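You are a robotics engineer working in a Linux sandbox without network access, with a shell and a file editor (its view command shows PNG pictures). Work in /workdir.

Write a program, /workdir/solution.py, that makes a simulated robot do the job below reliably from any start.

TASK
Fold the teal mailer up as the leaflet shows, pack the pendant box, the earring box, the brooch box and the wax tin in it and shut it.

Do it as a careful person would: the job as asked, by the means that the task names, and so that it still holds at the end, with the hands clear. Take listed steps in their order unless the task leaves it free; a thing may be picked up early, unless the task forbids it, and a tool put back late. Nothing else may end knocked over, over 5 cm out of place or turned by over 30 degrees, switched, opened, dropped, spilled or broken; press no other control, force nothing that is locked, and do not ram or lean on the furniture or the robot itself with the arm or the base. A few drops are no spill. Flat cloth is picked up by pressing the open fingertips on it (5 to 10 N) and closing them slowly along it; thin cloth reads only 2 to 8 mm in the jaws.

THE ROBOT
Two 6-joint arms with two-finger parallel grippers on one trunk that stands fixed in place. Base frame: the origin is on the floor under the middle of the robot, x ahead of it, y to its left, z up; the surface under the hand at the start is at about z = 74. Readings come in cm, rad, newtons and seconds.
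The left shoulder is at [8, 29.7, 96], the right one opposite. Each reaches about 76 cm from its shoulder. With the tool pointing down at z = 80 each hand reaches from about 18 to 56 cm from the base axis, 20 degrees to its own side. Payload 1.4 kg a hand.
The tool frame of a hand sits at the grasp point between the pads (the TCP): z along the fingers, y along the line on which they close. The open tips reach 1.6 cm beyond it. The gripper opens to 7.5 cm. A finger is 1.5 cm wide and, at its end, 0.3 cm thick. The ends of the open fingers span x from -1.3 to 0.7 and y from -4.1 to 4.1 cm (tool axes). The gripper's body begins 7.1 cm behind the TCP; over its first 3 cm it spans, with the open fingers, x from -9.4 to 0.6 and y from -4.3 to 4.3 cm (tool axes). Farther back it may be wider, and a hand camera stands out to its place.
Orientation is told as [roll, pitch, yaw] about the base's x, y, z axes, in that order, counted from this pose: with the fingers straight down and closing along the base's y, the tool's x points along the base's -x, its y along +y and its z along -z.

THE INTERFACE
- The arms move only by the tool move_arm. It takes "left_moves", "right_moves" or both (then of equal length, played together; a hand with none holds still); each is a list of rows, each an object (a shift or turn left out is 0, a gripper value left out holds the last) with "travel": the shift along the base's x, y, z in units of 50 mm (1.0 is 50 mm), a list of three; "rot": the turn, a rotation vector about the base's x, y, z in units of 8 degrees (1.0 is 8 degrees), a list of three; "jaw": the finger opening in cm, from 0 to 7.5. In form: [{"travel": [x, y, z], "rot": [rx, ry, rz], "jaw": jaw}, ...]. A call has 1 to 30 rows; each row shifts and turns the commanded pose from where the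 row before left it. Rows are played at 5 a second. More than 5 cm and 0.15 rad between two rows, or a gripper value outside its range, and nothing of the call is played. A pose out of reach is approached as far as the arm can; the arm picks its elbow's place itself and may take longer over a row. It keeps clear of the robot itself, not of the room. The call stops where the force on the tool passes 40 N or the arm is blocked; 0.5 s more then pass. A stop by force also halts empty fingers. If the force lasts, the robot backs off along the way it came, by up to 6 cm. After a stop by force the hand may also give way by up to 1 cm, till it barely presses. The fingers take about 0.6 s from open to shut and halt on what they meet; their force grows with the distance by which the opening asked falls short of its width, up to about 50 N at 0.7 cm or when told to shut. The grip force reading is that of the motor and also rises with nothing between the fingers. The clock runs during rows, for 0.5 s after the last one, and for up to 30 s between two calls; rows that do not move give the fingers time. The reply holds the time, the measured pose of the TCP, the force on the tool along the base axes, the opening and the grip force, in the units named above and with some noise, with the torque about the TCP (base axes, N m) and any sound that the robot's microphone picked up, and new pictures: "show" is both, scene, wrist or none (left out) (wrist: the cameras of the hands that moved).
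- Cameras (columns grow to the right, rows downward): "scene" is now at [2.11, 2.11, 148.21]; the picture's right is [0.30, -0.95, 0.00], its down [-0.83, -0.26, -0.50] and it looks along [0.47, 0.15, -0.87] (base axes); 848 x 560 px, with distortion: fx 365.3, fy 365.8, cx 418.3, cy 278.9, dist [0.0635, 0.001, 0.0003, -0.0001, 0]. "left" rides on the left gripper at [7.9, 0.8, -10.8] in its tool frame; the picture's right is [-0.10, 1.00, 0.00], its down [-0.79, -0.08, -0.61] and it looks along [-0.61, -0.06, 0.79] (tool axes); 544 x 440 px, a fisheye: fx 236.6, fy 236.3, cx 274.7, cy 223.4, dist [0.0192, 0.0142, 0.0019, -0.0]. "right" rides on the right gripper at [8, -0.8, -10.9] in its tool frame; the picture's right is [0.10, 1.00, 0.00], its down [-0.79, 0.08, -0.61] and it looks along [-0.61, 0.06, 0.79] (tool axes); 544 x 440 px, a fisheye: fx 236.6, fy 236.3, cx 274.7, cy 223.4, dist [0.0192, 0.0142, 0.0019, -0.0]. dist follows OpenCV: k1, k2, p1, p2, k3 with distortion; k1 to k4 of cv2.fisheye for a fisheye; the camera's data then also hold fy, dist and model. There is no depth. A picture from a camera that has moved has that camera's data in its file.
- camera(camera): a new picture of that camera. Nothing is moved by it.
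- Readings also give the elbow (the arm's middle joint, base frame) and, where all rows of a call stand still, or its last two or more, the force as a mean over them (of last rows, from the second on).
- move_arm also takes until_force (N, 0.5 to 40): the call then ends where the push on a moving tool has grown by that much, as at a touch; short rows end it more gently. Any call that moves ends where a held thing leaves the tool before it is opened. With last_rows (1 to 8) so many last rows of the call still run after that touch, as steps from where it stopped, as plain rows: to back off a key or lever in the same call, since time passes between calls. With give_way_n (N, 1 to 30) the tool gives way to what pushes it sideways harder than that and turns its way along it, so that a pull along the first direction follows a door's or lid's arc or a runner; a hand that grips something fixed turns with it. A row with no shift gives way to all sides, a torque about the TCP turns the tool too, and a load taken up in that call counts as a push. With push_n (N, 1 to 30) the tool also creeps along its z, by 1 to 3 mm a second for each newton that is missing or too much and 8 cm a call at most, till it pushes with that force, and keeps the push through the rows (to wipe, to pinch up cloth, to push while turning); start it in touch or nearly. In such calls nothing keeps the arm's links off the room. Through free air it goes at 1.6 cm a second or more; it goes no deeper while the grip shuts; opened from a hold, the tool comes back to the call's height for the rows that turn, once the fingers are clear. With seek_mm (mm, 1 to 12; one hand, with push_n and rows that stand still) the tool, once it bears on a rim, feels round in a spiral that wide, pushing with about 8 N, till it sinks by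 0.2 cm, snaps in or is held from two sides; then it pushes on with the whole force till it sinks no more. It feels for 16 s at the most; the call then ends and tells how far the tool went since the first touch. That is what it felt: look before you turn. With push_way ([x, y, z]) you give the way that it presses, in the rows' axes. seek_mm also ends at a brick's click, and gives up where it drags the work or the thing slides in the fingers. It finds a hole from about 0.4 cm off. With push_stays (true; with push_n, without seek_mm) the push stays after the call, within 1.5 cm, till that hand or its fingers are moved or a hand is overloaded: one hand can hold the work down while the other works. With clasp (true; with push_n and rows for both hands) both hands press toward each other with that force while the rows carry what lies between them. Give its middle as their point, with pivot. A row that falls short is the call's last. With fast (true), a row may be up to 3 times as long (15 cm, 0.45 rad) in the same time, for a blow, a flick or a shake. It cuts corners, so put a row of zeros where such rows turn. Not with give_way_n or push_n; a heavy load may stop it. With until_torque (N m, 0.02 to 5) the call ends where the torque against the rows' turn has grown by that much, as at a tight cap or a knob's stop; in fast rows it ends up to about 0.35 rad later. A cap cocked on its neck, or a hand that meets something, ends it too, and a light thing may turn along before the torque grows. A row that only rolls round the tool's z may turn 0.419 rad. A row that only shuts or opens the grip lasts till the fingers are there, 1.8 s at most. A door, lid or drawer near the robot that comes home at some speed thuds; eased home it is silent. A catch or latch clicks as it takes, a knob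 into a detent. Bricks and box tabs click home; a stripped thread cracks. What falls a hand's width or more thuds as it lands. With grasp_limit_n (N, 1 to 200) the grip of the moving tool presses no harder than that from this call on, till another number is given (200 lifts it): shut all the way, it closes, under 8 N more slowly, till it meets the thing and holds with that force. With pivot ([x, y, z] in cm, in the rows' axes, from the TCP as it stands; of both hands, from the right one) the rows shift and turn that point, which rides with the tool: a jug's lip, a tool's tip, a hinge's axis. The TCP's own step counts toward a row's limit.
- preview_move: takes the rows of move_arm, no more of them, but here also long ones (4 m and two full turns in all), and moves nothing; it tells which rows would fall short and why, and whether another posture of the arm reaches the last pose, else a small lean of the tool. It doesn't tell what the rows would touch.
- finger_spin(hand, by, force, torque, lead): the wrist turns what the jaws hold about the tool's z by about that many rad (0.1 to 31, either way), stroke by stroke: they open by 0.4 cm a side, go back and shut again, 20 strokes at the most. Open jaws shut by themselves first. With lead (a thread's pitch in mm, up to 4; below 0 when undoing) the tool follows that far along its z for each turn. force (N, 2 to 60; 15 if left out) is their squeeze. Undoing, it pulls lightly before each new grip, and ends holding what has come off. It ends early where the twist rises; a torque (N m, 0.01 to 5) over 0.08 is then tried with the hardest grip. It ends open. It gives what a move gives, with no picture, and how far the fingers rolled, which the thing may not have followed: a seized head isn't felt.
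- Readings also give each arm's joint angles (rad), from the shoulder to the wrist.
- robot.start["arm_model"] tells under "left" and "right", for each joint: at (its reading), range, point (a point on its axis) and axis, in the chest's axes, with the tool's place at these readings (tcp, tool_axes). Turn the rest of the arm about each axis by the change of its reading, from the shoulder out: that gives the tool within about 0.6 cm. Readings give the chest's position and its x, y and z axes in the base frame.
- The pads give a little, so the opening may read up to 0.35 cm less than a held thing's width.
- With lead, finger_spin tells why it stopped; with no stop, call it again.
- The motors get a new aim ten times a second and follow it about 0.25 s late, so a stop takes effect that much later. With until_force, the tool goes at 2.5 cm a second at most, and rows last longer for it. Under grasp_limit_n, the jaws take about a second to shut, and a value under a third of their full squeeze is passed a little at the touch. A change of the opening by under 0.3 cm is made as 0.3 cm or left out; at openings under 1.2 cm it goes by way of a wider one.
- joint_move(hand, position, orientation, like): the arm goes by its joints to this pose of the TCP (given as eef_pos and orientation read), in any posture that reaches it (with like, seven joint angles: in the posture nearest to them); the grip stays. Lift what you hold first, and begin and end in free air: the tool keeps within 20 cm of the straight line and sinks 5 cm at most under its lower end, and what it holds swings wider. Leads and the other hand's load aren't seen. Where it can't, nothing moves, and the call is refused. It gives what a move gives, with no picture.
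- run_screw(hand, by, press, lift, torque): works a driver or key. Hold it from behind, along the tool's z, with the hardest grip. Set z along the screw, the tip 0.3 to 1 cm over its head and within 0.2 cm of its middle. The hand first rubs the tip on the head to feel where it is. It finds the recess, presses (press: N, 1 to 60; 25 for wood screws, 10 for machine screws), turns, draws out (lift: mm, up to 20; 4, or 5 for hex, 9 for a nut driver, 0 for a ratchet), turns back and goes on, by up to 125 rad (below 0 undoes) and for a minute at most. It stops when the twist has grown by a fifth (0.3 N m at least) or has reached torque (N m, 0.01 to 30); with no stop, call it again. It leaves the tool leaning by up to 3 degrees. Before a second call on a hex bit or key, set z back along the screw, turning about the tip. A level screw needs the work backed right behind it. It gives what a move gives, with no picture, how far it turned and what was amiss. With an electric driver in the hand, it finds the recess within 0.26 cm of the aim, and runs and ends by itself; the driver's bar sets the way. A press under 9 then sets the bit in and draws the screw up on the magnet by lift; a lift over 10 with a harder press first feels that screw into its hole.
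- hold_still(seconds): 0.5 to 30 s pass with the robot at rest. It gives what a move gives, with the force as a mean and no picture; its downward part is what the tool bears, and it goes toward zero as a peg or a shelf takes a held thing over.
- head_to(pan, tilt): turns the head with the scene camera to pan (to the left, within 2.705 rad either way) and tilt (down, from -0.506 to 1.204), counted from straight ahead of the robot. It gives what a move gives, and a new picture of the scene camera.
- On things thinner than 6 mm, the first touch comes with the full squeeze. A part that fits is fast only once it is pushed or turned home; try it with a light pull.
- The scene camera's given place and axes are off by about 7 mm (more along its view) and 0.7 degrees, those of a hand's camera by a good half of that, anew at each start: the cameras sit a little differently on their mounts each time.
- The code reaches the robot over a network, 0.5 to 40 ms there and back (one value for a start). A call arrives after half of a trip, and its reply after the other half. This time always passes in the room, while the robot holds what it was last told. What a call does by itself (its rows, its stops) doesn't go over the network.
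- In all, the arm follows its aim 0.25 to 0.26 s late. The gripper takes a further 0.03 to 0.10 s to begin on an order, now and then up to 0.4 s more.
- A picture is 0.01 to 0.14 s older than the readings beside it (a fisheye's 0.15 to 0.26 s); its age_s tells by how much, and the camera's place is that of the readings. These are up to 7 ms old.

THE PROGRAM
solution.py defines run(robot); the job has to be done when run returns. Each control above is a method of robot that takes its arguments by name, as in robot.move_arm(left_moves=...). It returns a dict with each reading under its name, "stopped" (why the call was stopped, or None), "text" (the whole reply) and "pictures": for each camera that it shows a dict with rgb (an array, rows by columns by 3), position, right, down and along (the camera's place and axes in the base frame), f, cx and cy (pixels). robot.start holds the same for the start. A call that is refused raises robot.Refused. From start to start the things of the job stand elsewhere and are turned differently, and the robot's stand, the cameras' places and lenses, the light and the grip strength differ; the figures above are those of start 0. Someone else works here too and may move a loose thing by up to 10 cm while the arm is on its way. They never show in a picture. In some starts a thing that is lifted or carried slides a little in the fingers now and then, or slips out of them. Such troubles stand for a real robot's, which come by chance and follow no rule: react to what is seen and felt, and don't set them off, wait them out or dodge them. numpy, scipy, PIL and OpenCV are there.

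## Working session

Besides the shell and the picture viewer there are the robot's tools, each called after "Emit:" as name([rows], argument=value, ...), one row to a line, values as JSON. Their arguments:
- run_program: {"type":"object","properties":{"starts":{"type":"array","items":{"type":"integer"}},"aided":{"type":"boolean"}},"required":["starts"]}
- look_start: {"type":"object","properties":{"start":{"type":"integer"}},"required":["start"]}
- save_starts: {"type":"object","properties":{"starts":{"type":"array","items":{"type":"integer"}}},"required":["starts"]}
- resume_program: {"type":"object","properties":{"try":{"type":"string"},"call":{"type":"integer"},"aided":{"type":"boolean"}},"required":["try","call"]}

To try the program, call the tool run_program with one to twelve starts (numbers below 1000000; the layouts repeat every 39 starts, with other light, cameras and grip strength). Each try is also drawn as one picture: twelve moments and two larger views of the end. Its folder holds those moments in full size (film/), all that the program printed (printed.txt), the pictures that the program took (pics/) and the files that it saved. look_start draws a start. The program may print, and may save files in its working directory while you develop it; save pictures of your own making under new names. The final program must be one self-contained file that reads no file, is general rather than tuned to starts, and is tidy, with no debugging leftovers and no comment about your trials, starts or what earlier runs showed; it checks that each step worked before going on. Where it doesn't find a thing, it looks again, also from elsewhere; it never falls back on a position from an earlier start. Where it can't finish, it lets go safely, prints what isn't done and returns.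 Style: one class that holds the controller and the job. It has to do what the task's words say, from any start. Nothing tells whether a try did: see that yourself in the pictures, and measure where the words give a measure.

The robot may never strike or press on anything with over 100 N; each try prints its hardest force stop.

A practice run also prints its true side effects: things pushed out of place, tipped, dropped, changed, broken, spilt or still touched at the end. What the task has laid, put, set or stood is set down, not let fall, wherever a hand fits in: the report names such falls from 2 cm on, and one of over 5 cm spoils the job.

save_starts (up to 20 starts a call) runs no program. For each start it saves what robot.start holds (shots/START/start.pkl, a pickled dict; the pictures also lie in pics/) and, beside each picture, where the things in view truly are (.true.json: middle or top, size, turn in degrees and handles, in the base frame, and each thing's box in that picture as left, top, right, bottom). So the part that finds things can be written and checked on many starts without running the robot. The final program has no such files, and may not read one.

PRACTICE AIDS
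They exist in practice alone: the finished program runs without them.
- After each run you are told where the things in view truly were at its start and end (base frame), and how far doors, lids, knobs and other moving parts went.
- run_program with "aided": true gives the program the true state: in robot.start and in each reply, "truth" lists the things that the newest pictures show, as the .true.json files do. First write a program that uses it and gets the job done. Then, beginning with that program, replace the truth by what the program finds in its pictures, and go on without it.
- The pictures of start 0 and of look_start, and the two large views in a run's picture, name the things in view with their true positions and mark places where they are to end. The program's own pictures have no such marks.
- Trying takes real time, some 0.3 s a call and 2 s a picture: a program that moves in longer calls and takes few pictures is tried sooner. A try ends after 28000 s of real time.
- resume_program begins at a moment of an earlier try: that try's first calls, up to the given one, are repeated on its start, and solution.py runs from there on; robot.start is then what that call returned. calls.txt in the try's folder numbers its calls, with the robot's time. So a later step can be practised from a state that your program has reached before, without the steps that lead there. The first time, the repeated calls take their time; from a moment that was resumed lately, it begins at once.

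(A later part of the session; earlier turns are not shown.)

```bash
cd /workdir; tar czf bak/dev_093.tgz dev/*.py dev/*.sh; ls dev; wc -l dev/p*.py; cat dev/p1_head.py dev/p2_arm.py
```

```text
alldry.py
cam.py
cover.py
d.sh
devtail.py
dry.py
e0.py
e1.py
e2.py
e3.py
e4.py
e5.py
e6.py
e7.py
e8.py
e9.py
ed.py
far.py
geo.py
hs.py
job.py
kin.py
layouts.pkl
lg.sh
lib0.py
mk.sh
mklay.py
mkr.sh
p1_head.py
p2_arm.py
p3_cal.py
p4_see.py
p5_move.py
p6_fold.py
p7_pack.py
p8_shut.py
p9_main.py
rec.py
rng.py
sheet.py
t1.py
t2.py
t3.py
t4.py
tr.sh
v1.py
v2.py
v3.py
v4.py
v9.py
vall.py
vf.py
vis0.py
vis1.py
vk.py
vp.py
vst.py
vt.py
  293 dev/p1_head.py
  252 dev/p2_arm.py
  178 dev/p3_cal.py
  151 dev/p4_see.py
  139 dev/p5_move.py
  232 dev/p6_fold.py
  132 dev/p7_pack.py
   83 dev/p8_shut.py
  101 dev/p9_main.py
 1561 total
"""Folds the teal mailer up, packs the four things in it and shuts it.

Lengths are in cm and angles in degrees, joint angles in rad. The mailer's frame has its origin
on the table under the middle of the floor panel, u toward the lid and v to the left. Strokes
are written for the left hand and mirrored for the right one.
"""
import re
from collections import Counter
from contextlib import suppress
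from itertools import islice, product

import cv2
import numpy as np
from scipy.optimize import least_squares
from scipy.spatial import cKDTree
from scipy.spatial.transform import Rotation

TABLE = 74.0
CARD = 0.3
SIDE = {'left': 1, 'right': -1}
OTHER = {'left': 'right', 'right': 'left'}
JOINTS = [0, 1, 3, 4, 5, 6]
DOWN = np.diag([-1.0, 1.0, -1.0])       # the tool's axes with the fingers straight down
TIP = np.array([0.2, 0.0, 1.6])         # between the fingertips, in the tool's frame
FREE = np.zeros(6)                      # a push: force, and torque about the TCP
STIFFNESS = np.array([15000, 25000, 14000, 1400, 1400, 670])     # of the joints, in N cm per rad
PLATE = np.array(list(product((10.5, 13.5, 16.5), range(-40, 41, 2), (78, 81.5, 84, 87))))      # the robot's own front

# The mailer's left half: name -> (parent, hinge runs along, hinge's place, outline when flat).
CUT = {
    'floor': (None, None, 0, [(-5.15, 8.83), (5.15, 8.83)]),
    'front': ('floor', 'v', -5.15, [(-9.4, 0), (-9.55, 0.55), (-9.95, 0.95), (-10.5, 1.1), (-10.5, 8.5), (-5.15, 8.5)]),
    'back': ('floor', 'v', 5.15, [(5.15, 8.5), (10.47, 8.5)]),
    'lid': ('back', 'v', 10.47, [(10.47, 7.72), (20.43, 7.72)]),
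    'tuck': ('lid', 'v', 20.43, [(20.43, 7.27), (23.2, 7.27), (24.1, 7.0), (24.8, 6.3), (25.1, 5.3)]),
    'front ear': ('front', 'u', 8.5, [(-10.37, 8.5), (-10.13, 10.85), (-8.7, 13.2), (-5.8, 13.2), (-5.5, 12.9), (-5.5, 8.5)]),
    'back ear': ('back', 'u', 8.5, [(5.5, 8.5), (5.5, 12.9), (5.8, 13.2), (8.7, 13.2), (10.13, 10.85), (10.37, 8.5)]),
    'outer': ('floor', 'u', 8.83, [(-5.28, 8.83), (-5.28, 14.14), (5.28, 14.14), (5.28, 8.83)]),
    'top': ('outer', 'u', 14.14, [(-4.97, 14.14), (-4.93, 14.81), (4.93, 14.81), (4.97, 14.14)]),
    'inner': ('top', 'u', 14.81, [(-4.93, 14.81), (-4.63, 19.97), (4.63, 19.97), (4.93, 14.81)]),
    'wing': ('lid', 'u', 7.72, [(10.7, 7.72), (10.75, 8.4), (11.5, 9.4), (12.3, 10.3), (13.1, 11.05), (14.1, 11.7),
                                (15.2, 12.13), (18.3, 12.13), (19.85, 7.72)]),
}

THINGS = {'pendant box': (5.6, 4.0, 1.8), 'earring box': (4.0, 3.6, 1.8), 'brooch box': (4.8, 3.6, 1.8), 'wax tin': (3.8, 3.8, 1.7)}
WOOD = np.array([135, 108, 64])         # pictures are balanced to give the table this colour
HUES = {'pendant box': (-0.06, 0.11, -0.9), 'earring box': (0.135, -0.005, -0.1), 'brooch box': (0.02, -0.035, 0.2),
        'wax tin': (0.3, -0.06, -0.4)}
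# Where the things go, in their order: u, v, the hand's pitch, and how far before the thing's middle the fingertips are.
SLOTS = {'pendant box': (2.45, 2.7, 43, 0.6), 'earring box': (2.45, -3.5, 43, 0.6),
         'brooch box': (-1.8, 3.0, 27, 0.1), 'wax tin': (-1.8, -3.3, 27, 0.1)}
BENCH = np.array([42.0, 0.0, 0.0])      # the place where both hands reach all round the mailer


class Trouble(Exception):
    """A step did not work and cannot be mended."""


def spin(vector):
    """The rotation matrix of a rotation vector in rad."""
    angle = np.linalg.norm(vector)
    if angle < 1e-12:
        return np.eye(3)
    x, y, z = np.asarray(vector) / angle
    k = np.array([[0, -z, y], [z, 0, -x], [-y, x, 0]])
    return np.eye(3) + np.sin(angle) * k + (1 - np.cos(angle)) * k @ k


def rx(a):
    return spin([np.radians(a), 0, 0])


def ry(a):
    return spin([0, np.radians(a), 0])


def rz(a):
    return spin([0, 0, np.radians(a)])


def cos(a):
    return np.cos(np.radians(a))


def sin(a):
    return np.sin(np.radians(a))


def wrap(a):
    return (a + 180) % 360 - 180


def turn_between(start, end):
    return Rotation.from_matrix(end @ start.T).as_rotvec()


def upright(matrix):
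    """The rotation nearest to a matrix of rounded figures."""
    u, _, vt = np.linalg.svd(matrix)
    return u @ vt


def lean(out=0, ahead=0, turn=0):
    """The left hand's axes: turned about its fingers, then with the wrist toward the robot, then outward."""
    return rx(-out) @ ry(-ahead) @ rz(turn) @ DOWN


def lowest(axes, y=0):
    """The lowest point of a fingertip in the tool's frame, for the left hand with these axes."""
    return TIP - np.array([0.5, 0.15, 0]) * np.clip(10 * axes[2], -1, 1) + [0, y, 0]


def make_panels():
    """All panels: name -> (parent, point on the hinge, axis that folds it up, anticlockwise outline)."""
    panels = {}
    for name, (parent, along, place, half) in CUT.items():
        half = np.array(half, float)
        if along == 'u':
            shapes = {f'{hand} {name}': (parent if parent in panels else f'{hand} {parent}', [0, s * place, CARD / 2],
                                         [s, 0, 0], half * [1, s]) for hand, s in SIDE.items()}
        else:
            whole = np.vstack([half, (half[half[:, 1] > 0] * [1, -1])[::-1]])
            shapes = {name: (parent, [place, 0, CARD / 2], [0, -np.sign(place), 0], whole)}
        for key, (parent, point, axis, outline) in shapes.items():
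            if cv2.contourArea(outline.astype(np.float32), oriented=True) < 0:
                outline = outline[::-1]
            panels[key] = (parent, np.array(point, float), np.array(axis, float), outline)
    return panels


def make_edges():
    """Short pieces of the card's cut edges and creases: panel, middle when flat, half run, outward normal, whether cut."""
    panels, points, runs = [], [], []
    for number, (_, _, _, outline) in enumerate(PANELS.values()):
        for a, b in zip(outline, np.roll(outline, -1, 0)):
            count = max(1, int(np.linalg.norm(b - a) / 0.5))
            for k in range(count):
                panels.append(number)
                points.append([*(a + (b - a) * (k + 0.5) / count), 0])
                runs.append([*((b - a) / count / 2), 0])
    normals = np.cross(runs, [0, 0, 1]) / np.linalg.norm(runs, axis=1)[:, None]
    return np.array(panels), np.array(points), np.array(runs), normals, panel_at(points + 0.5 * normals) < 0


def make_plan():
    """The flat card as a map with a pixel for each mm, which holds the panels' numbers."""
    plan = np.full((600, 600), -1, np.int16)
    for number, (_, _, _, outline) in enumerate(PANELS.values()):
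        cv2.fillPoly(plan, [np.round(10 * outline + 300).astype(np.int32)], number)
    return plan


def panel_at(points):
    u, v = np.moveaxis(np.clip(10 * points[..., :2] + 300.5, 0, 599).astype(int), -1, 0)
    return PLAN[v, u]


PANELS = make_panels()
CREASES = list(PANELS)[1:]
PLAN = make_plan()
EDGE_PANEL, EDGE_POINT, EDGE_RUN, EDGE_NORMAL, EDGE_CUT = make_edges()


def fold(angles):
    """Every panel's rotation and shift from its flat place, for the given crease angles."""
    poses = {None: (np.eye(3), np.zeros(3))}
    for name, (parent, point, axis, _) in PANELS.items():
        rot, shift = poses[parent]
        turn = spin(axis * np.radians(angles.get(name, 0)))
        poses[name] = (rot @ turn, shift + rot @ (point - turn @ point))
    return poses


def frame(place):
    """Rotation and origin of a frame on the table, given as x, y and turn."""
    return rz(place[2]), np.array([place[0], place[1], TABLE])


def project(picture, points, eye=None):
    """Pixels of points in the base frame, seen from eye (place and axes) or from the picture's own."""
    place, axes = eye or picture['eye']
    local = (np.asarray(points, float) - place) @ axes
    x, y, z = local[..., 0], local[..., 1], local[..., 2]
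    k = picture['dist']
    if picture['model'] == 'fisheye':
        r = np.hypot(x, y)
        t = np.arctan2(r, z)
        scale = t * (1 + t**2 * (k[0] + t**2 * (k[1] + t**2 * (k[2] + t**2 * k[3])))) / np.maximum(r, 1e-9)
        a, b = x * scale, y * scale
    else:
        x, y = x / z, y / z
        r2 = x * x + y * y
        scale = 1 + r2 * (k[0] + r2 * (k[1] + r2 * k[4]))
        a = x * scale + 2 * k[2] * x * y + k[3] * (r2 + 2 * x * x)
        b = y * scale + k[2] * (r2 + 2 * y * y) + 2 * k[3] * x * y
    return np.stack([picture['cx'] + picture['f'] * a, picture['cy'] + picture['fy'] * b], -1)


def sample(image, pixels):
    pixels = pixels.astype(np.float32)
    return cv2.remap(image, pixels[..., 0], pixels[..., 1], cv2.INTER_LINEAR)


def hues(colours, blur):
    """Redness, blueness and brightness of balanced colours."""
    r, g, b = cv2.split(cv2.GaussianBlur(colours, (0, 0), blur))
    total = r + g + b + 25
    return (r - g) / total, (b - g) / total, np.log(total / np.float32(WOOD.sum() + 25))


def grid(xs, ys, height=0.0):
    """Points that high over the table, a row for each x."""
    return np.stack(np.meshgrid(xs, ys, [TABLE + height], indexing='ij'), -1)[:, :, 0]


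def window(pixels, picture, margin):
    """The rows and columns of a picture round some pixels."""
    size = picture['rgb'].shape[1::-1]
    low = np.clip(pixels.reshape(-1, 2).min(0) - margin, 0, np.subtract(size, 4)).astype(int)
    high = np.clip(pixels.reshape(-1, 2).max(0) + margin, low + 4, size).astype(int)
    return slice(low[1], high[1]), slice(low[0], high[0])


def paint(part, shapes, streaks=()):
    """Paints shapes into a part of a picture and dark streaks over them, as softly as a camera sees them."""
    rows, columns = part
    size = (columns.stop - columns.start, rows.stop - rows.start)
    canvas = np.zeros((3 * size[1], 3 * size[0]), np.uint8)
    for outlines, value in [(shape[None], 255) for shape in shapes] + [(streaks, 0)] * (len(streaks) > 0):
        cv2.fillPoly(canvas, ((outlines - [columns.start, rows.start]) * 48 + 16.5).astype(np.int32), value, shift=4)
    return cv2.GaussianBlur(cv2.resize(canvas, size, interpolation=cv2.INTER_AREA) / np.float32(255), (0, 0), 1.0)


def refine(misfit, x, steps, scales=(3, 2, 1, 1)):
    """Least squares for a misfit that is rough on a fine scale. Gives the best figures and their cost."""
    miss = misfit(x)
    for scale in scales:
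        slopes = np.stack([misfit(x + step) - misfit(x - step) for step in np.diag(scale * steps / 2)], 1)
        shift = np.clip(np.linalg.lstsq(slopes, -miss, rcond=None)[0], -5, 5) * scale * steps
        x, miss = min([(x, miss)] + [(x + k * shift, misfit(x + k * shift)) for k in (0.4, 1, 2)],
                      key=lambda trial: trial[1] @ trial[1])
    return x, miss @ miss


def outline(name, spot, height):
    """The corners of a thing at a spot (x, y and turn), that high over the table."""
    length, width, _ = THINGS[name]
    corners = ([(0.47 * cos(a), 0.47 * sin(a), 0) for a in range(0, 360, 20)] if length == width
               else [(0.5, 0.5, 0), (-0.5, 0.5, 0), (-0.5, -0.5, 0), (0.5, -0.5, 0)])
    rot, origin = frame(spot)
    return (np.array(corners) * [length, width, 0]) @ rot.T + origin + [0, 0, height]


def lay_out(angles, place):
    """The rotations and shifts that take the flat panels to where they are in the base frame."""
    rot, origin = frame(place)
    rots, shifts = zip(*list(fold(angles).values())[1:])
    return rot @ np.array(rots), np.array(shifts) @ rot.T + origin


def card_points(angles, place):
    """The points along all the card's edges in the base frame."""
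    rots, shifts = lay_out(angles, place)
    return np.einsum('nij,nj->ni', rots[EDGE_PANEL], EDGE_POINT + [0, 0, CARD / 2]) + shifts[EDGE_PANEL]


def draw_card(picture, part, rots, shifts, offset=0):
    """The mailer as it would look in a part of a picture: its faces are teal, its cut edges are not."""
    rot, shift = rots[EDGE_PANEL], shifts[EDGE_PANEL]
    corners = np.stack([EDGE_POINT + k * EDGE_RUN + [0, 0, z] for k, z in ((-1, 0), (1, 0), (1, CARD), (-1, CARD))], 1)
    corners = corners @ rot.transpose(0, 2, 1) + shift[:, None]
    pixels = project(picture, corners) + offset
    faces = [pixels[EDGE_PANEL == number, k] for number in range(len(PANELS)) for k in (0, 3)]
    eye, middle, normal = picture['eye'][0], corners.mean(1), np.einsum('nij,nj->ni', rot, EDGE_NORMAL)
    shown = EDGE_CUT & (((eye - middle) * normal).sum(1) > 0)
    start, end = ((points - shifts[:, None]) @ rots - [0, 0, CARD / 2] for points in ((middle + 0.1 * normal)[shown], eye))
    through = start[..., 2:] / (start[..., 2:] - end[..., 2:])
    shown[shown] = ~((through[..., 0] > 0) & (through[..., 0] < 1)
                     & (panel_at(start + through * (end - start)) == np.arange(len(PANELS))[:, None])).any(0)
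    return paint(part, faces, pixels[shown])


def grazes(pose, points, margin):
    """Whether a hand in this pose comes that near to any of the points."""
    x, y, z = ((points - pose[0]) @ pose[1]).T
    depth = TIP[2] - z
    wide = np.where(depth > 7, 4.5, (pose[2] or 0) / 2 + 0.25 + 0.25 * depth)
    hand = ((depth > -margin) & (depth < 26) & (x < 0.7 + margin) & (np.abs(y) < wide + margin)
            & (-x < np.minimum(0.3 + 1.2 * depth, 9.5) + margin))
    camera = np.linalg.norm([x - 8, y, z + 11], axis=0) < 2.5 + margin
    return (hand | camera | (np.linalg.norm([x + 4.4, y, z + 20], axis=0) < 8.5 + margin)).any()


class Job:
    def __init__(self, robot):
        self.robot = robot
        self.reading = robot.start
        self.arm = {hand: self.arm_model(hand) for hand in SIDE}
        self.flaws = {hand: np.zeros(15) for hand in SIDE}      # joint zeros, shoulder shift, camera mount
        self.scene_flaws = np.zeros(6)
        self.aim, self.joints, self.push = {}, {}, {}
        for hand in SIDE:
            self.take_aim(hand)
        self.mover = 'left'                                     # the hand that moved last
        self.gripping = dict.fromkeys(SIDE, False)
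        self.clicks = 0                                         # how many have been heard
        self.tries = Counter()                                  # step -> how often it was begun
        self.round = 0                                          # how often the present step was tried before
        self.place = None                                       # the mailer's x, y and turn
        self.angles = dict.fromkeys(CREASES, 0.0)
        self.things = {}                                        # name -> x, y and turn
        self.load = None                                        # the hand that carries a thing, and where it took it
        self.doubted = []                                       # spots just pushed at, or where a close look missed a thing
        self.boxed = self.packed = False                        # all four walls stand; all the things are in
        self.prised = None                                      # the side whose wing has been bent up
        self.pressed = set()                                    # the sides whose tab has been pressed home
        self.table = None                                       # its near edge, right end and left end
        self.leaflet = np.zeros((0, 3))                         # points along its foot
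        self.offsets = np.zeros(4)                              # of the parked hands' pictures, in pixels
        self.backdrop = {}                                      # camera -> where it sees teal that is not the mailer

    # ---- the arms ----

    def arm_model(self, hand):
        start = self.robot.start
        model = start['arm_model'][hand]
        chest, axes = np.array(start['chest position']), np.array(start['chest axes']).T
        axis = np.array(model['axis'])[JOINTS] @ axes.T
        return {'at': np.array(model['at'])[JOINTS], 'range': np.array(model['range'])[JOINTS],
                'point': np.array(model['point'])[JOINTS] @ axes.T + chest,
                'axis': axis / np.linalg.norm(axis, axis=1)[:, None],
                'tcp': axes @ model['tcp'] + chest, 'tool': upright(axes @ np.array(model['tool_axes']).T)}

    def forward(self, hand, q):
        """The TCP, the tool's axes and each joint's point and axis at these joint angles."""
        arm = self.arm[hand]
        rot, shift, points, axes = np.eye(3), np.zeros(3), [], []
        for point, axis, angle in zip(arm['point'], arm['axis'], q - arm['at']):
            points.append(rot @ point + shift)
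            axes.append(rot @ axis)
            turn = spin(axis * angle)
            rot, shift = rot @ turn, shift + rot @ (point - turn @ point)
        return rot @ arm['tcp'] + shift, rot @ arm['tool'], np.array(points), np.array(axes)

    def inverse(self, hand, tcp, rot, seed=None):
        """The joint readings that truly give this pose, and how far they stay from the joints' ends."""
        arm, flaws = self.arm[hand], self.flaws[hand]
        zeros, tcp = np.radians(flaws[:6]), tcp - flaws[6:9]
        if seed is None:
            away = tcp - arm['point'][0]
            q = np.array([np.arctan2(away[1], away[0]) * arm['axis'][0][2], 0.9, 1.5, 0.6, 1.57, 0])
            x = self.forward(hand, q)[1].T @ rot[:, 0]
            q[5] = np.arctan2(x[1], x[0]) * np.sign(arm['axis'][5] @ arm['tool'][:, 2])
        else:
            q = seed + zeros
        for _ in range(40):
            at, axes_at, points, axes = self.forward(hand, q)
            miss = np.r_[tcp - at, 20 * turn_between(axes_at, rot)]
            if np.linalg.norm(miss) < 0.005:
                break
            jacobian = np.vstack([np.cross(axes, at - points).T, 20 * axes.T])
            step = np.linalg.solve(jacobian.T @ jacobian + 0.3 * np.eye(6), jacobian.T @ miss)
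            q = q + step * min(1, 0.5 / np.abs(step).max())
        q = q - zeros
        spare = min((q - arm['range'][:, 0]).min(), (arm['range'][:, 1] - q).min())
        return q, spare if np.linalg.norm(miss) < 0.05 else -1.0

    def read_joints(self, hand):
        return np.array(self.reading[f'{hand}_joint angles'])[JOINTS]

    def read_pose(self, hand):
        rot = Rotation.from_euler('xyz', self.reading[f'{hand}_orientation']).as_matrix() @ DOWN
        return np.array(self.reading[f'{hand}_eef_pos'], float), rot

    def true_pose(self, hand, q, flaws=None):
        flaws = self.flaws[hand] if flaws is None else flaws
        tcp, rot, _, _ = self.forward(hand, q + np.radians(flaws[:6]))
        return tcp + flaws[6:9], rot

    def take_aim(self, hand):
        """After a stop, the arm is aimed at where it stands."""
        self.aim[hand], self.joints[hand], self.push[hand] = self.read_pose(hand), self.read_joints(hand), FREE

    def hand_pose(self, hand):
        """The TCP and the tool's axes as they truly are now."""
        q = self.read_joints(hand)
        tcp, rot = self.true_pose(hand, q)
        return tcp + self.read_pose(hand)[0] - self.forward(hand, q)[0], rot

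    def play(self, paths, **options):
        """Plays lists of (joint angles, jaw, push), one for each hand that moves.

        The joints are springs, so a push is made by aiming them beyond their angles by its torque.
        """
        length = max(len(path) for path in paths.values())
        self.mover = next(iter(paths))
        if 'grasp_limit_n' in options:
            self.gripping[self.mover] = options['grasp_limit_n'] < 200
        for first in range(0, length, 30):
            moves, before = {}, (dict(self.aim), dict(self.joints), dict(self.push))
            for hand, path in paths.items():
                rows = moves[f'{hand}_moves'] = []
                for k in range(first, min(first + 30, length)):
                    q, jaw, push = path[min(k, len(path) - 1)]
                    tcp, rot, points, axes = self.forward(hand, q)
                    torques = np.cross(axes, tcp - points) @ push[:3] + axes @ push[3:]
                    tcp, rot = self.forward(hand, q + torques / STIFFNESS)[:2]
                    rows.append({'travel': ((tcp - self.aim[hand][0]) / 5).tolist(),
                                 'rot': (np.degrees(turn_between(self.aim[hand][1], rot)) / 8).tolist()})
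                    if jaw is not None:
                        rows[-1]['jaw'] = float(jaw)
                    self.aim[hand], self.joints[hand], self.push[hand] = (tcp, rot), q, push
            try:
                self.reading = self.robot.move_arm(**moves, **options)
            except self.robot.Refused as refusal:
                self.aim, self.joints, self.push = before
                raise Trouble(f'a move was refused ({refusal})') from None
            self.clicks += 'heard: click' in self.reading['text']
            stopped = self.reading['stopped']
            if stopped and 'left the tool' in stopped and self.load:
                self.load = None
            elif stopped and 'left the tool' in stopped:
                # Only card has slid between the fingers: press again, and go on from that row.
                first += int(re.search(r'row (\d+)', stopped)[1])
                for hand in SIDE:
                    path = paths.get(hand, [(self.joints[hand], None, self.push[hand])])
                    q, jaw, push = path[min(first, len(path)) - 1]
                    paths[hand] = [(q, jaw, k * push) for k in (0, 0.25, 0.5, 0.75, 1)] + path[first:]
                    self.aim[hand] = self.read_pose(hand)
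                return self.play(paths)
            if stopped or 'out of reach' in self.reading['text']:
                for hand in SIDE if stopped else paths:
                    self.take_aim(hand)
                raise Trouble(f'a move was cut short ({stopped or "out of reach"})')

    def line(self, hand, poses, step, start=None):
        """A path along straight lines through poses (TCP, axes, jaw, push), step cm a row."""
        q, _, push = start or (self.joints[hand], None, self.push[hand])
        tcp, rot = self.true_pose(hand, q)
        path = []
        for goal, axes, jaw, force in poses:
            turn = turn_between(rot, axes)
            begin, end = tcp + rot @ TIP, goal + axes @ TIP
            count = int(max(1, np.ceil(np.linalg.norm(end - begin) / step - 0.01),
                            np.ceil(np.linalg.norm(turn) / 0.12 + np.linalg.norm((force - push)[:3]) / 4)))
            for k in np.arange(1, count + 1) / count:
                now = spin(turn * k) @ rot
                q, spare = self.inverse(hand, begin + (end - begin) * k - now @ TIP, now, q)
                if spare < 0:
                    raise Trouble(f'the {hand} hand cannot reach {np.round(end)}')
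                path.append((q, jaw, push + (force - push) * k))
            tcp, rot, push = goal, axes, force
        return path

    def swing(self, hand, start, goal, height, jaw):
        """A path by the joints from one set of angles to another, with the fingertips kept that far over the table."""
        fine = [self.forward(hand, start + (goal - start) * k)[:2] for k in np.linspace(0, 1, 11)]
        count = 1 + int(10 * max(max(np.linalg.norm(b[0] - a[0]) / 3.5, np.linalg.norm(turn_between(a[1], b[1])) / 0.135)
                                 for a, b in zip(fine, fine[1:])))
        path = []
        for k in np.arange(1, count + 1) / count:
            q = start + (goal - start) * k
            tcp, rot = self.true_pose(hand, q)
            sag = TABLE + height - (tcp + rot @ TIP)[2]
            if sag > 0.3:
                raised, spare = self.inverse(hand, tcp + [0, 0, sag], rot, q)
                q = raised if spare > 0 else q
            path.append((q, jaw, FREE))
        return path

    def to_base(self, hand, point, axes, jaw=None, force=(0, 0, 0), finger=TIP, place=None):
        """The pose that puts a point of the hand at a point of the mailer's frame, mirrored for the right hand."""
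        mirror = np.diag([1.0, SIDE[hand], 1.0])
        rot, origin = frame(self.place if place is None else place)
        axes = rot @ mirror @ axes @ mirror
        arm, force = axes @ mirror @ finger, rot @ mirror @ force
        return origin + rot @ mirror @ point - arm, axes, jaw, np.r_[force, np.cross(arm, force)]

    def where(self, hand, finger=TIP):
        """Where a point of the hand is in the mailer's frame, mirrored for the right hand."""
        mirror = np.diag([1.0, SIDE[hand], 1.0])
        rot, origin = frame(self.place)
        tcp, axes = self.hand_pose(hand)
        return mirror @ rot.T @ (tcp + axes @ mirror @ finger - origin)

    def follow(self, hand, poses, step=1.0, **options):
        self.play({hand: self.line(hand, poses, step)}, **options)

    def stroke(self, hand, stops, step=1.0, finger=TIP, **options):
        """Moves through stops (point, axes, and if need be jaw and force) of the mailer's frame."""
        self.follow(hand, [self.to_base(hand, *stop, finger=finger) for stop in stops], step, **options)

    def above(self, hand, tcp, rot, height):
        """The pose over this one with the fingertips that high, drawn toward the shoulder as far as its reach asks."""
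        up = max(0, TABLE + height - (tcp + rot @ TIP)[2])
        home = (self.arm[hand]['point'][0] - tcp) * [1, 1, 0]
        for back in (0, 1, 2, 3.5, 5, 7, 10):
            over = tcp + [0, 0, up] + back * home / np.linalg.norm(home)
            q, spare = self.inverse(hand, over, rot)
            if spare > 0.02:
                return (over, rot, None, FREE), q
        raise Trouble(f'the {hand} hand cannot reach over {np.round(tcp)}')

    def travel(self, hand, pose, height=8.0):
        """Eases off, goes up to a free height, over to a pose and down to it."""
        here = self.true_pose(hand, self.joints[hand])
        eased = [(*here, None, FREE)] if self.push[hand].any() else []
        path = self.line(hand, eased + [self.above(hand, *here, height)[0]], 2.5)
        path += self.swing(hand, path[-1][0], self.above(hand, *pose[:2], height)[1], height, pose[2])
        path += self.line(hand, [pose], 2.0, path[-1])
        self.play({hand: path})

    def reach(self, hand, point, axes, jaw=0, height=8.0, finger=TIP):
        self.travel(hand, self.to_base(hand, point, axes, jaw, finger=finger), height)

    def bear(self, hand, pressing, force):
        """Touches down gently and presses until the arm reads that force. Gives the push that does it."""
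        push = force / 3
        self.follow(hand, [pressing(k * push) for k in (0, 0.3, 0.6, 0.6, 1)], 0.3)
        push += np.clip((force - self.reading[f'{hand}_force'][2]) / 1.3, -push, 0.6 * force)
        self.follow(hand, [pressing(push)])
        return push

    def hold_down(self, hand, u, v, axes, force, height=4.0):
        """Pins the card to the table with the shut fingertips."""
        finger = lowest(axes)
        self.reach(hand, [u, v, 1.2], axes, 0, height, finger)
        self.bear(hand, lambda push: self.to_base(hand, [u, v, CARD + 0.05], axes, 0, [0, 0, -push], finger), force)

    def let_go(self, hand, jaw):
        """Opens the jaws where they are, at least that far, and eases off."""
        jaw = np.clip(self.reading[f'{hand}_finger_gap'] + 0.8, jaw, 7.5)
        self.play({hand: [(self.joints[hand], jaw, k * self.push[hand]) for k in (1, 0.7, 0.3, 0)]}, grasp_limit_n=200)

    def park(self, hand):
        """Takes a hand out of the way, to its own side."""
        tcp = np.array([28, 34 * SIDE[hand], TABLE + 21])
        if self.gripping[hand]:
            self.let_go(hand, 3 if self.boxed else 7.5)     # a wall that springs open would wedge itself in narrow jaws
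        if np.linalg.norm(self.true_pose(hand, self.joints[hand])[0] - tcp) > 0.1:
            self.travel(hand, (tcp, DOWN, 0, FREE), 12)

    def wait(self, seconds):
        self.reading = self.robot.hold_still(seconds=seconds)
```

```bash
cd /workdir/dev; cat p3_cal.py p4_see.py
```

```text
    # ---- the cameras ----

    def eye(self, picture, flaws):
        """Where a picture was truly taken from, given the flaws of its camera and arm."""
        place, axes = picture['told']
        if picture['camera'] == 'scene':
            return place + axes @ flaws[:3], axes @ spin(np.radians(flaws[3:]))
        told_tcp, told_rot = picture['tool']
        tcp, rot = self.true_pose(picture['camera'], picture['joints'], flaws)
        return (tcp + rot @ (told_rot.T @ (place - told_tcp) + flaws[9:12]),
                rot @ spin(np.radians(flaws[12:])) @ told_rot.T @ axes)

    def snap(self, camera='scene'):
        """A new picture, with its viewpoint and with maps of how much each pixel looks like card and like wood."""
        picture = dict(self.robot.camera(camera=camera)['pictures'][camera], camera=camera)
        picture['told'] = (np.array(picture['position']),
                           upright(np.stack([picture['right'], picture['down'], picture['along']], 1)))
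        if camera != 'scene':
            picture['joints'] = self.read_joints(camera)
            picture['tool'] = self.forward(camera, picture['joints'])[:2]
        picture['eye'] = self.eye(picture, self.scene_flaws if camera == 'scene' else self.flaws[camera])
        return self.colour_maps(picture)

    @staticmethod
    def colour_maps(picture):
        sharp = picture['rgb'].astype(np.float32)
        r, g, b = cv2.split(cv2.GaussianBlur(sharp, (0, 0), 0.8))
        total = r + g + b + 25
        picture['teal'], picture['wood'] = ((g + b) / 2 - r) / total, (r - b) / total
        wood = picture['wood'] > 0.1
        ratio = np.median((g + b)[wood] / (r[wood] + 0.1)) if wood.any() else 1.3
        picture['card'] = sharp[..., 1] + sharp[..., 2] - ratio * sharp[..., 0]
        pixels = project(picture, grid(np.arange(36, 58, 0.5), np.arange(-38, 38, 0.5)))
        wood = np.vstack([sample(sharp, pixels)[sample(picture['wood'], pixels) > 0.08], [WOOD]])
        picture['balanced'] = sharp * (WOOD / np.median(wood, 0)).astype(np.float32)
        return picture

    @staticmethod
    def find_edges(picture, points, outward, reach, eye=None):
        """Looks for the step from card to table near each point. Gives its pixel, its normal and whether it is there."""
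        pixels = project(picture, points, eye)
        normals = project(picture, points + 0.05 * outward, eye) - pixels
        along = project(picture, points + 0.05 * np.cross([0, 0, 1], outward), eye) - pixels
        across = np.stack([along[:, 1], -along[:, 0]], 1) / np.linalg.norm(along, axis=1)[:, None]
        normals = across * np.sign((across * normals).sum(1))[:, None]
        offsets = np.arange(-reach - 4, reach + 4.01, 0.5)
        ray = pixels[:, None] + normals[:, None] * offsets[None, :, None]
        card, teal, wood = (sample(picture[key], ray) for key in ('card', 'teal', 'wood'))
        k = np.arange(8, len(offsets) - 8)
        level = (card[:, k - 5] + card[:, k - 6] + card[:, k - 7]) / 6
        step = ((teal[:, k - 5] > 0.13) & (teal[:, k - 8] > 0.13) & (teal[:, k + 5] < 0.1) & (wood[:, k + 8] > 0.06)
                & (card[:, k] >= level) & (card[:, k + 1] < level))
        found = np.where(step, offsets[k] + 0.5 * (card[:, k] - level) / np.maximum(card[:, k] - card[:, k + 1], 1e-6), 1e3)
        found = found[np.arange(len(points)), np.abs(found).argmin(1)]
        return pixels + normals * found[:, None], normals, found < 1e2

    def fit_flat(self, picture, place, free_eye=False, reaches=(12, 6, 3, 2)):
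        """Fits the flat mailer's outline, by its place or by the viewpoint. Gives the place and the edges seen."""
        flat, outward = EDGE_POINT[EDGE_CUT] + [0, 0, CARD], EDGE_NORMAL[EDGE_CUT]

        def pose(x):
            eye = (picture['eye'][0] + x[:3], spin(x[3:] / 20) @ picture['eye'][1]) if free_eye else picture['eye']
            return frame(place if free_eye else place + x * [1, 1, 3]), eye

        def misfit(x):
            (rot, origin), eye = pose(x)
            miss = ((project(picture, flat[seen] @ rot.T + origin, eye) - pixels[seen]) * normals[seen]).sum(1)
            return np.r_[miss, (x - guess) * 0.05 * reach]

        guess = np.zeros(6 if free_eye else 3)
        for reach in reaches:
            (rot, origin), eye = pose(guess)
            pixels, normals, seen = self.find_edges(picture, flat @ rot.T + origin, outward @ rot.T, reach, eye)
            fit = least_squares(misfit, guess, loss='cauchy', f_scale=max(0.4, reach / 4), max_nfev=15)
            guess = fit.x
        seen[seen] = np.abs(fit.fun[:-len(guess)]) < 1.2
        return place if free_eye else place + guess * [1, 1, 3], (flat[seen], pixels[seen], normals[seen])

    def find_flat(self, picture):
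        """The flat mailer's place, wherever it lies, or None."""
        grid = np.stack(np.meshgrid(np.arange(-15, 110, 0.5), np.arange(-70, 70, 0.5), [TABLE]), -1)[:, :, 0]
        pixels = project(picture, grid)
        view = (sample(picture['teal'], pixels) > 0.13) * 1.0 - (sample(picture['wood'], pixels) > 0.08)
        matches = []
        for turn in range(-180, 180, 5):
            shape = np.zeros((113, 113), np.uint8)
            for _, _, _, outline in PANELS.values():
                cv2.fillPoly(shape, [np.round(outline @ rz(turn)[:2, :2].T * 2 + 56).astype(np.int32)], 1)
            pattern = 2.0 * shape - cv2.dilate(shape, np.ones((7, 7), np.uint8))
            score = cv2.matchTemplate(view.astype(np.float32), pattern.astype(np.float32), cv2.TM_CCORR)
            _, best, _, (i, j) = cv2.minMaxLoc(score)
            matches.append((best / np.abs(pattern).sum(), *grid[j + 56, i + 56, :2], turn))
        score, *place = max(matches)
        place, edges = self.fit_flat(picture, np.array(place))
        return place if score > 0.5 and len(edges[0]) > 60 else None

    @staticmethod
    def find_fingertips(pictures):
        """The pixel where the shut fingers end: they are the one thing that is dark in every picture."""
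        light = cv2.GaussianBlur(np.max([p['rgb'].max(2) for p in pictures], 0).astype(np.float32), (0, 0), 0.6)
        tcp, rot = pictures[0]['tool']
        column, row = project(pictures[0], tcp + rot @ [0.7, 0, 1.6], pictures[0]['told']).astype(int)
        patch = cv2.resize(light[row - 30:row + 40, column - 30:column + 30], None, fx=4, fy=4)
        rows, columns = np.nonzero(patch < (np.percentile(patch, 3) + np.percentile(patch, 30)) / 2)
        end = rows < rows.min() + 12
        return np.array([column - 30 + (columns[end].mean() + 0.5) / 4 - 0.5, row - 30 + rows.min() / 4 - 0.5])

    def viewpoints(self, hand):
        """Poses in which the hand's camera has the mailer before it, with the hand turned in different ways."""
        rot, origin = frame(self.place)
        middle = origin + rot @ [4, 0, 0]
        poses = []
        for out, ahead, turn, height in ((0, 0, 20, 12), (0, 35, 0, 7), (45, 20, 0, 7), (35, 0, -40, 12),
                                         (40, 0, -90, 8), (10, 30, -80, 8), (-10, 10, -40, 7)):
            options = []
            for x in range(31, 50, 3):
                for y in range(-12, 28, 3):
                    tcp, axes = self.to_base(hand, [x, y, height], lean(out, ahead, turn), place=(0, 0, 0))[:2]
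                    camera, along = tcp + axes @ [8, 0, -11], axes @ [-0.45, 0, 0.89]
                    seen = camera + along * (camera[2] - TABLE) / max(-along[2], 0.4)
                    options.append((np.linalg.norm(seen - middle), tcp, axes))
            for _, tcp, axes in sorted(options, key=lambda option: option[0]):
                if self.inverse(hand, tcp, axes)[1] > 0.12:
                    poses.append((tcp, axes, 0, FREE))
                    break
        return poses

    def calibrate(self):
        """Finds the mailer, and from its outline in all cameras the flaws of the arms and cameras."""
        scene = self.snap()
        self.place = self.find_flat(scene)
        if self.place is None:
            return False
        views, tips = [], {}
        for hand in SIDE:
            pictures = []
            for pose in self.viewpoints(hand):
                self.travel(hand, pose, 7)
                self.wait(0.5)
                pictures.append(self.snap(hand))
            self.park(hand)
            tips[hand] = pictures[0], self.find_fingertips(pictures)
            views += [(p, self.fit_flat(p, self.place, True, (30, 20, 10, 5, 3, 2))[1]) for p in pictures]
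        again = self.find_flat(self.snap())
        views = [(p, edges) for p, edges in views if len(edges[0]) > 90]
        if again is None or np.abs(again - self.place).max() > 0.4 or any(
                sum(p['camera'] == hand for p, _ in views) < 4 for hand in SIDE):
            return False
        views.append((scene, self.fit_flat(scene, self.place, True)[1]))
        self.adjust(views, tips)
        return True

    def adjust(self, views, tips):
        arm_spread = [1.5, 1.5, 1.5, 2, 2, 4, 0.25, 0.25, 0.2, 0.5, 0.4, 0.6, 0.4, 0.4, 0.4]
        spread = np.r_[5, 5, 5, 0.7, 0.7, 1.2, 0.7, 0.7, 0.7, arm_spread, arm_spread]

        def split(x):
            x = x * spread
            return self.place + x[:3], {'scene': x[3:9], 'left': x[9:24], 'right': x[24:]}

        def misfit(x):
            place, flaws = split(x)
            rot, origin = frame(place)
            misses = [x]
            for picture, (points, pixels, normals) in views:
                eye = self.eye(picture, flaws[picture['camera']])
                weight = 2.0 if picture['camera'] == 'scene' else 0.25
                misses.append(weight * ((project(picture, points @ rot.T + origin, eye) - pixels) * normals).sum(1))
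            for hand, (picture, pixel) in tips.items():
                tcp, axes = self.true_pose(hand, picture['joints'], flaws[hand])
                misses.append(project(picture, tcp + axes @ [0.6, 0, 1.5], self.eye(picture, flaws[hand])) - pixel)
            return np.concatenate(misses)

        fit = least_squares(misfit, np.zeros(len(spread)), loss='soft_l1', f_scale=2, max_nfev=25)
        self.place, self.flaws = split(fit.x)
        self.scene_flaws = self.flaws.pop('scene')
        self.fit = fit


    # ---- looking ----

    def survey(self, picture):
        """Finds the table's near edge and its ends, and the foot of whatever stands behind the flat mailer."""
        xs, ys = np.arange(15, 100, 0.5), np.arange(-60, 60, 0.5)
        points = grid(xs, ys)
        redness, blueness, light = hues(sample(picture['balanced'], project(picture, points)), 0.5)
        wood = (blueness < -0.075) & (redness > 0) & (light > -1.2)
        rows = np.array([np.median(row[seen]) if seen.sum() > 30 else -9 for row, seen in zip(light, wood)])
        near = xs[(xs < 40) & (rows < np.median(rows[(xs > 38) & (xs < 52)]) - 0.25)].max(initial=xs[0])
        grey = np.percentile(blueness[(xs > near + 2) & (xs < 85)], 20, axis=0) > -0.11
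        self.table = (near, ys[grey & (ys < -32)].max(initial=ys[0]), ys[grey & (ys > 32)].min(initial=ys[-1]))
        card = cKDTree(card_points(self.angles, self.place)).query(points)[0]
        blocked = ~wood & (card > 1) & (xs > near + 5)[:, None]
        blocked = cv2.morphologyEx(blocked.astype(np.uint8), cv2.MORPH_OPEN, np.ones((21, 15), np.uint8))
        blocked[-1] = 1
        self.leaflet = points[blocked.argmax(0) - 2, np.arange(len(ys))][np.abs(ys) < 38][::2]

    def beyond(self, y):
        """The x up to which the table is free."""
        return np.interp(y, self.leaflet[:, 1], self.leaflet[:, 0])

    def find_thing(self, picture, name, near, within):
        """A thing's spot, at most that far from a place, or None."""
        height = THINGS[name][2]
        span = np.arange(-within - 7, within + 7, 0.4)
        points = grid(span + near[0], span + near[1], height)
        seen = np.dstack(hues(sample(picture['balanced'], project(picture, points)), 1.5))
        seen[..., :2] *= np.exp(0.6 * np.maximum(seen[..., 2:], -0.6))      # the cameras show bright colours paler
        like = np.exp(-0.5 * (((seen - HUES[name]) / [0.055, 0.04, 0.45])**2).sum(2))
        score = cv2.blur(like, (5, 5)) - 1.5 * cv2.blur(like, (33, 33))
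        x, y = points[..., 0], points[..., 1]
        far = self.beyond(y) if picture['camera'] == 'scene' or within < 10 else self.leaflet[:, 0].min() - 4
        score[(x < self.table[0]) | (x > far - 1) | (y < self.table[1]) | (y > self.table[2])] = 0
        score[np.hypot(x - near[0], y - near[1]) > within] = 0
        if score.max() < (0.3 if within > 10 else 0.12):
            return None
        x, y, _ = points.reshape(-1, 3)[score.argmax()]
        floor = CARD if self.inside([x, y]) else 0
        part = window(project(picture, grid([x - 3.6, x + 3.6], [y - 3.6, y + 3.6], 1)), picture, 2)
        seen = cv2.GaussianBlur(picture['balanced'][part], (0, 0), 0.6).reshape(-1, 3) @ [[1, 0, 0.2], [-1, -1, 0.2], [0, 1, 0.2]]
        teal = np.clip(picture['teal'][part] / 0.3, 0, 1)

        def misfit(spot, lid=1):
            top, foot = (project(picture, outline(name, spot, floor + z)) for z in (height, 0))
            whole = paint(part, [cv2.convexHull(np.vstack([top, foot]).astype(np.float32))[:, 0]])
            regions = np.stack([lid * paint(part, [top]), whole, (1 - whole) * teal, np.ones_like(whole)], -1).reshape(-1, 4)
            return (regions @ np.linalg.lstsq(regions, seen, rcond=None)[0] - seen).ravel()

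        steps = np.array([0.15, 0.15, 4])
        fits = [refine(lambda spot: misfit(spot, 0), np.array([x, y, turn]), steps, (3, 2, 1)) for turn in range(0, 180, 30)]
        return refine(misfit, min(fits, key=lambda fit: fit[1])[0], steps, (1, 1))[0]

    def inside(self, spot):
        """Whether a spot lies over the mailer's floor."""
        rot, origin = frame(self.place)
        return (np.abs(([*spot[:2], TABLE] - origin) @ rot)[:2] < [5, 8]).all()

    def evidence(self, picture):
        """The part of a picture round the mailer, how much of each pixel there is teal, and whether it can be trusted."""
        redness, blueness, light = hues(picture['balanced'], 0.6)
        teal = np.clip((0.06 - redness) / 0.34, 0, 1)
        teal = 2 * teal / (1 + teal)        # the card is half as bright as the table, and so shows less in a mixed pixel
        lines = cv2.morphologyEx(redness, cv2.MORPH_TOPHAT, np.ones((5, 5)))
        lines = np.clip((lines - 1.5 * np.median(np.r_[lines[teal > 0.9], 0])) / 0.25, 0, 0.7)
        teal = np.minimum(teal, 1 - lines)
        card, anchor = card_points(self.angles, self.place), project(picture, [self.leaflet[:, 0].min(), 0, TABLE + 5])
        if picture['camera'] not in self.backdrop:
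            whole = tuple(slice(0, size) for size in teal.shape)
            drawn = draw_card(picture, whole, *lay_out(self.angles, self.place))
            other = (cv2.blur(teal, (3, 3)) > 0.55) & (cv2.dilate(drawn, np.ones((17, 17))) < 0.1)
            self.backdrop[picture['camera']] = cv2.dilate(other.astype(np.uint8), np.ones((9, 9))), anchor
        other, was = self.backdrop[picture['camera']]
        strange = (redness > -0.17) & ((light < -0.75) | (redness > 0.2) | (blueness > 0.03))
        strange = cv2.dilate(cv2.morphologyEx(strange.astype(np.uint8), cv2.MORPH_OPEN, np.ones((6, 6))), np.ones((7, 7)))
        if self.boxed:
            rot, origin = frame(self.place)
            contents = project(picture, np.array(list(product((-4.5, 4.8), (-7, 7), (0, 2.3)))) @ rot.T + origin)
            cv2.fillConvexPoly(strange, cv2.convexHull(contents.astype(np.int32)), 1)
        part = window(project(picture, np.vstack([card, card_points({}, self.place)])), picture, 45)
        return part, teal[part], (strange + np.roll(other, np.round(anchor - was).astype(int), (1, 0)) == 0)[part]

    def fit_card(self, pictures):
        """Fits the mailer's place, the offsets of the hands' pictures and the creases' angles. Tells whether they match."""
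        views = [(picture, *self.evidence(picture)) for picture in pictures]
        loose = ('lid', 'tuck', 'left wing', 'right wing') if self.boxed else CREASES
        expected = np.r_[self.place, self.offsets, [self.angles[name] for name in loose]]
        spread = np.r_[9, 9, 30, np.full(4, 3), np.full(len(loose), 30)]
        steps = np.r_[0.12, 0.12, 0.4, np.full(4, 0.5), [0.7 if name in ('back', 'lid') else 2.5 for name in loose]]

        def angles(x):
            return self.angles | dict(zip(loose, np.maximum(x[7:], 0)))

        def misfit(x):
            panels = lay_out(angles(x), x[:3])
            misses = [(draw_card(picture, part, *panels, offset) - teal)[trusted]
                      for (picture, part, teal, trusted), offset in zip(views, (0, x[3:5], x[5:7]))]
            return np.concatenate(misses + [3 * np.tanh((x - expected) / spread)])

        def scan(x, k, values):
            return min((np.r_[x[:k], value, x[k + 1:]] for value in (x[k], *values)), key=lambda trial: (misfit(trial)**2).sum())

        x = expected
        for _ in range(3):
            before = x
            for size, k in product((60, 20), range(3)):
                x = scan(x, k, x[k] + size * steps[k] * np.array([-1, -0.5, 0.5, 1]))
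            x[:7] = refine(lambda head: misfit(np.r_[head, x[7:]]), x[:7], steps[:7], (8, 4, 2))[0]
            for k in range(7, len(x)):
                x = scan(x, k, range(0, 100, 6))
            x, cost = refine(misfit, x, steps, (3, 1.5, 1))
            if (np.abs(x - before) < 4 * steps).all():
                break
        self.misfit = cost / sum((teal * trusted).sum() for _, _, teal, trusted in views)
        self.place = x[:3]
        if self.misfit < 0.15:
            self.offsets, self.angles = x[3:7], angles(x)
        return self.misfit < 0.15

    def look(self):
        """Looks at the mailer and the things with all cameras. The hands are parked."""
        for _ in range(4):
            self.wait(0.5)
            pictures = [self.snap(camera) for camera in ('scene', *SIDE)]
            if self.fit_card(pictures):
                break
        else:
            raise Trouble('the mailer cannot be made out')
        if not self.packed:
            self.things = {}
            for picture in pictures:
                self.notice(picture)

    def notice(self, picture):
        """Looks for the things that are still missing: a hand's camera is trusted only for the table right before it."""
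        place, axes = picture['eye']
        middle = place + axes[:, 2] * (TABLE - place[2]) / min(axes[2, 2], -0.5)
        for name in THINGS.keys() - self.things.keys():
            if (spot := self.find_thing(picture, name, middle, 70 if picture['camera'] == 'scene' else 22)) is not None:
                self.things[name] = spot

    def search(self):
        """Looks for missing things from other places over the table."""
        for hand, (x, y, turn) in product(SIDE, ((28, 16, 0), (46, 28, -35), (36, 36, 50))):
            if len(self.things) < len(THINGS):
                self.travel(hand, self.to_base(hand, [x, y, 22], rz(turn) @ lean(0, 15), 7.5, place=(0, 0, 0)), 22)
                self.wait(0.5)
                self.notice(self.snap(hand))
                self.notice(self.snap())
                self.park(hand)
```

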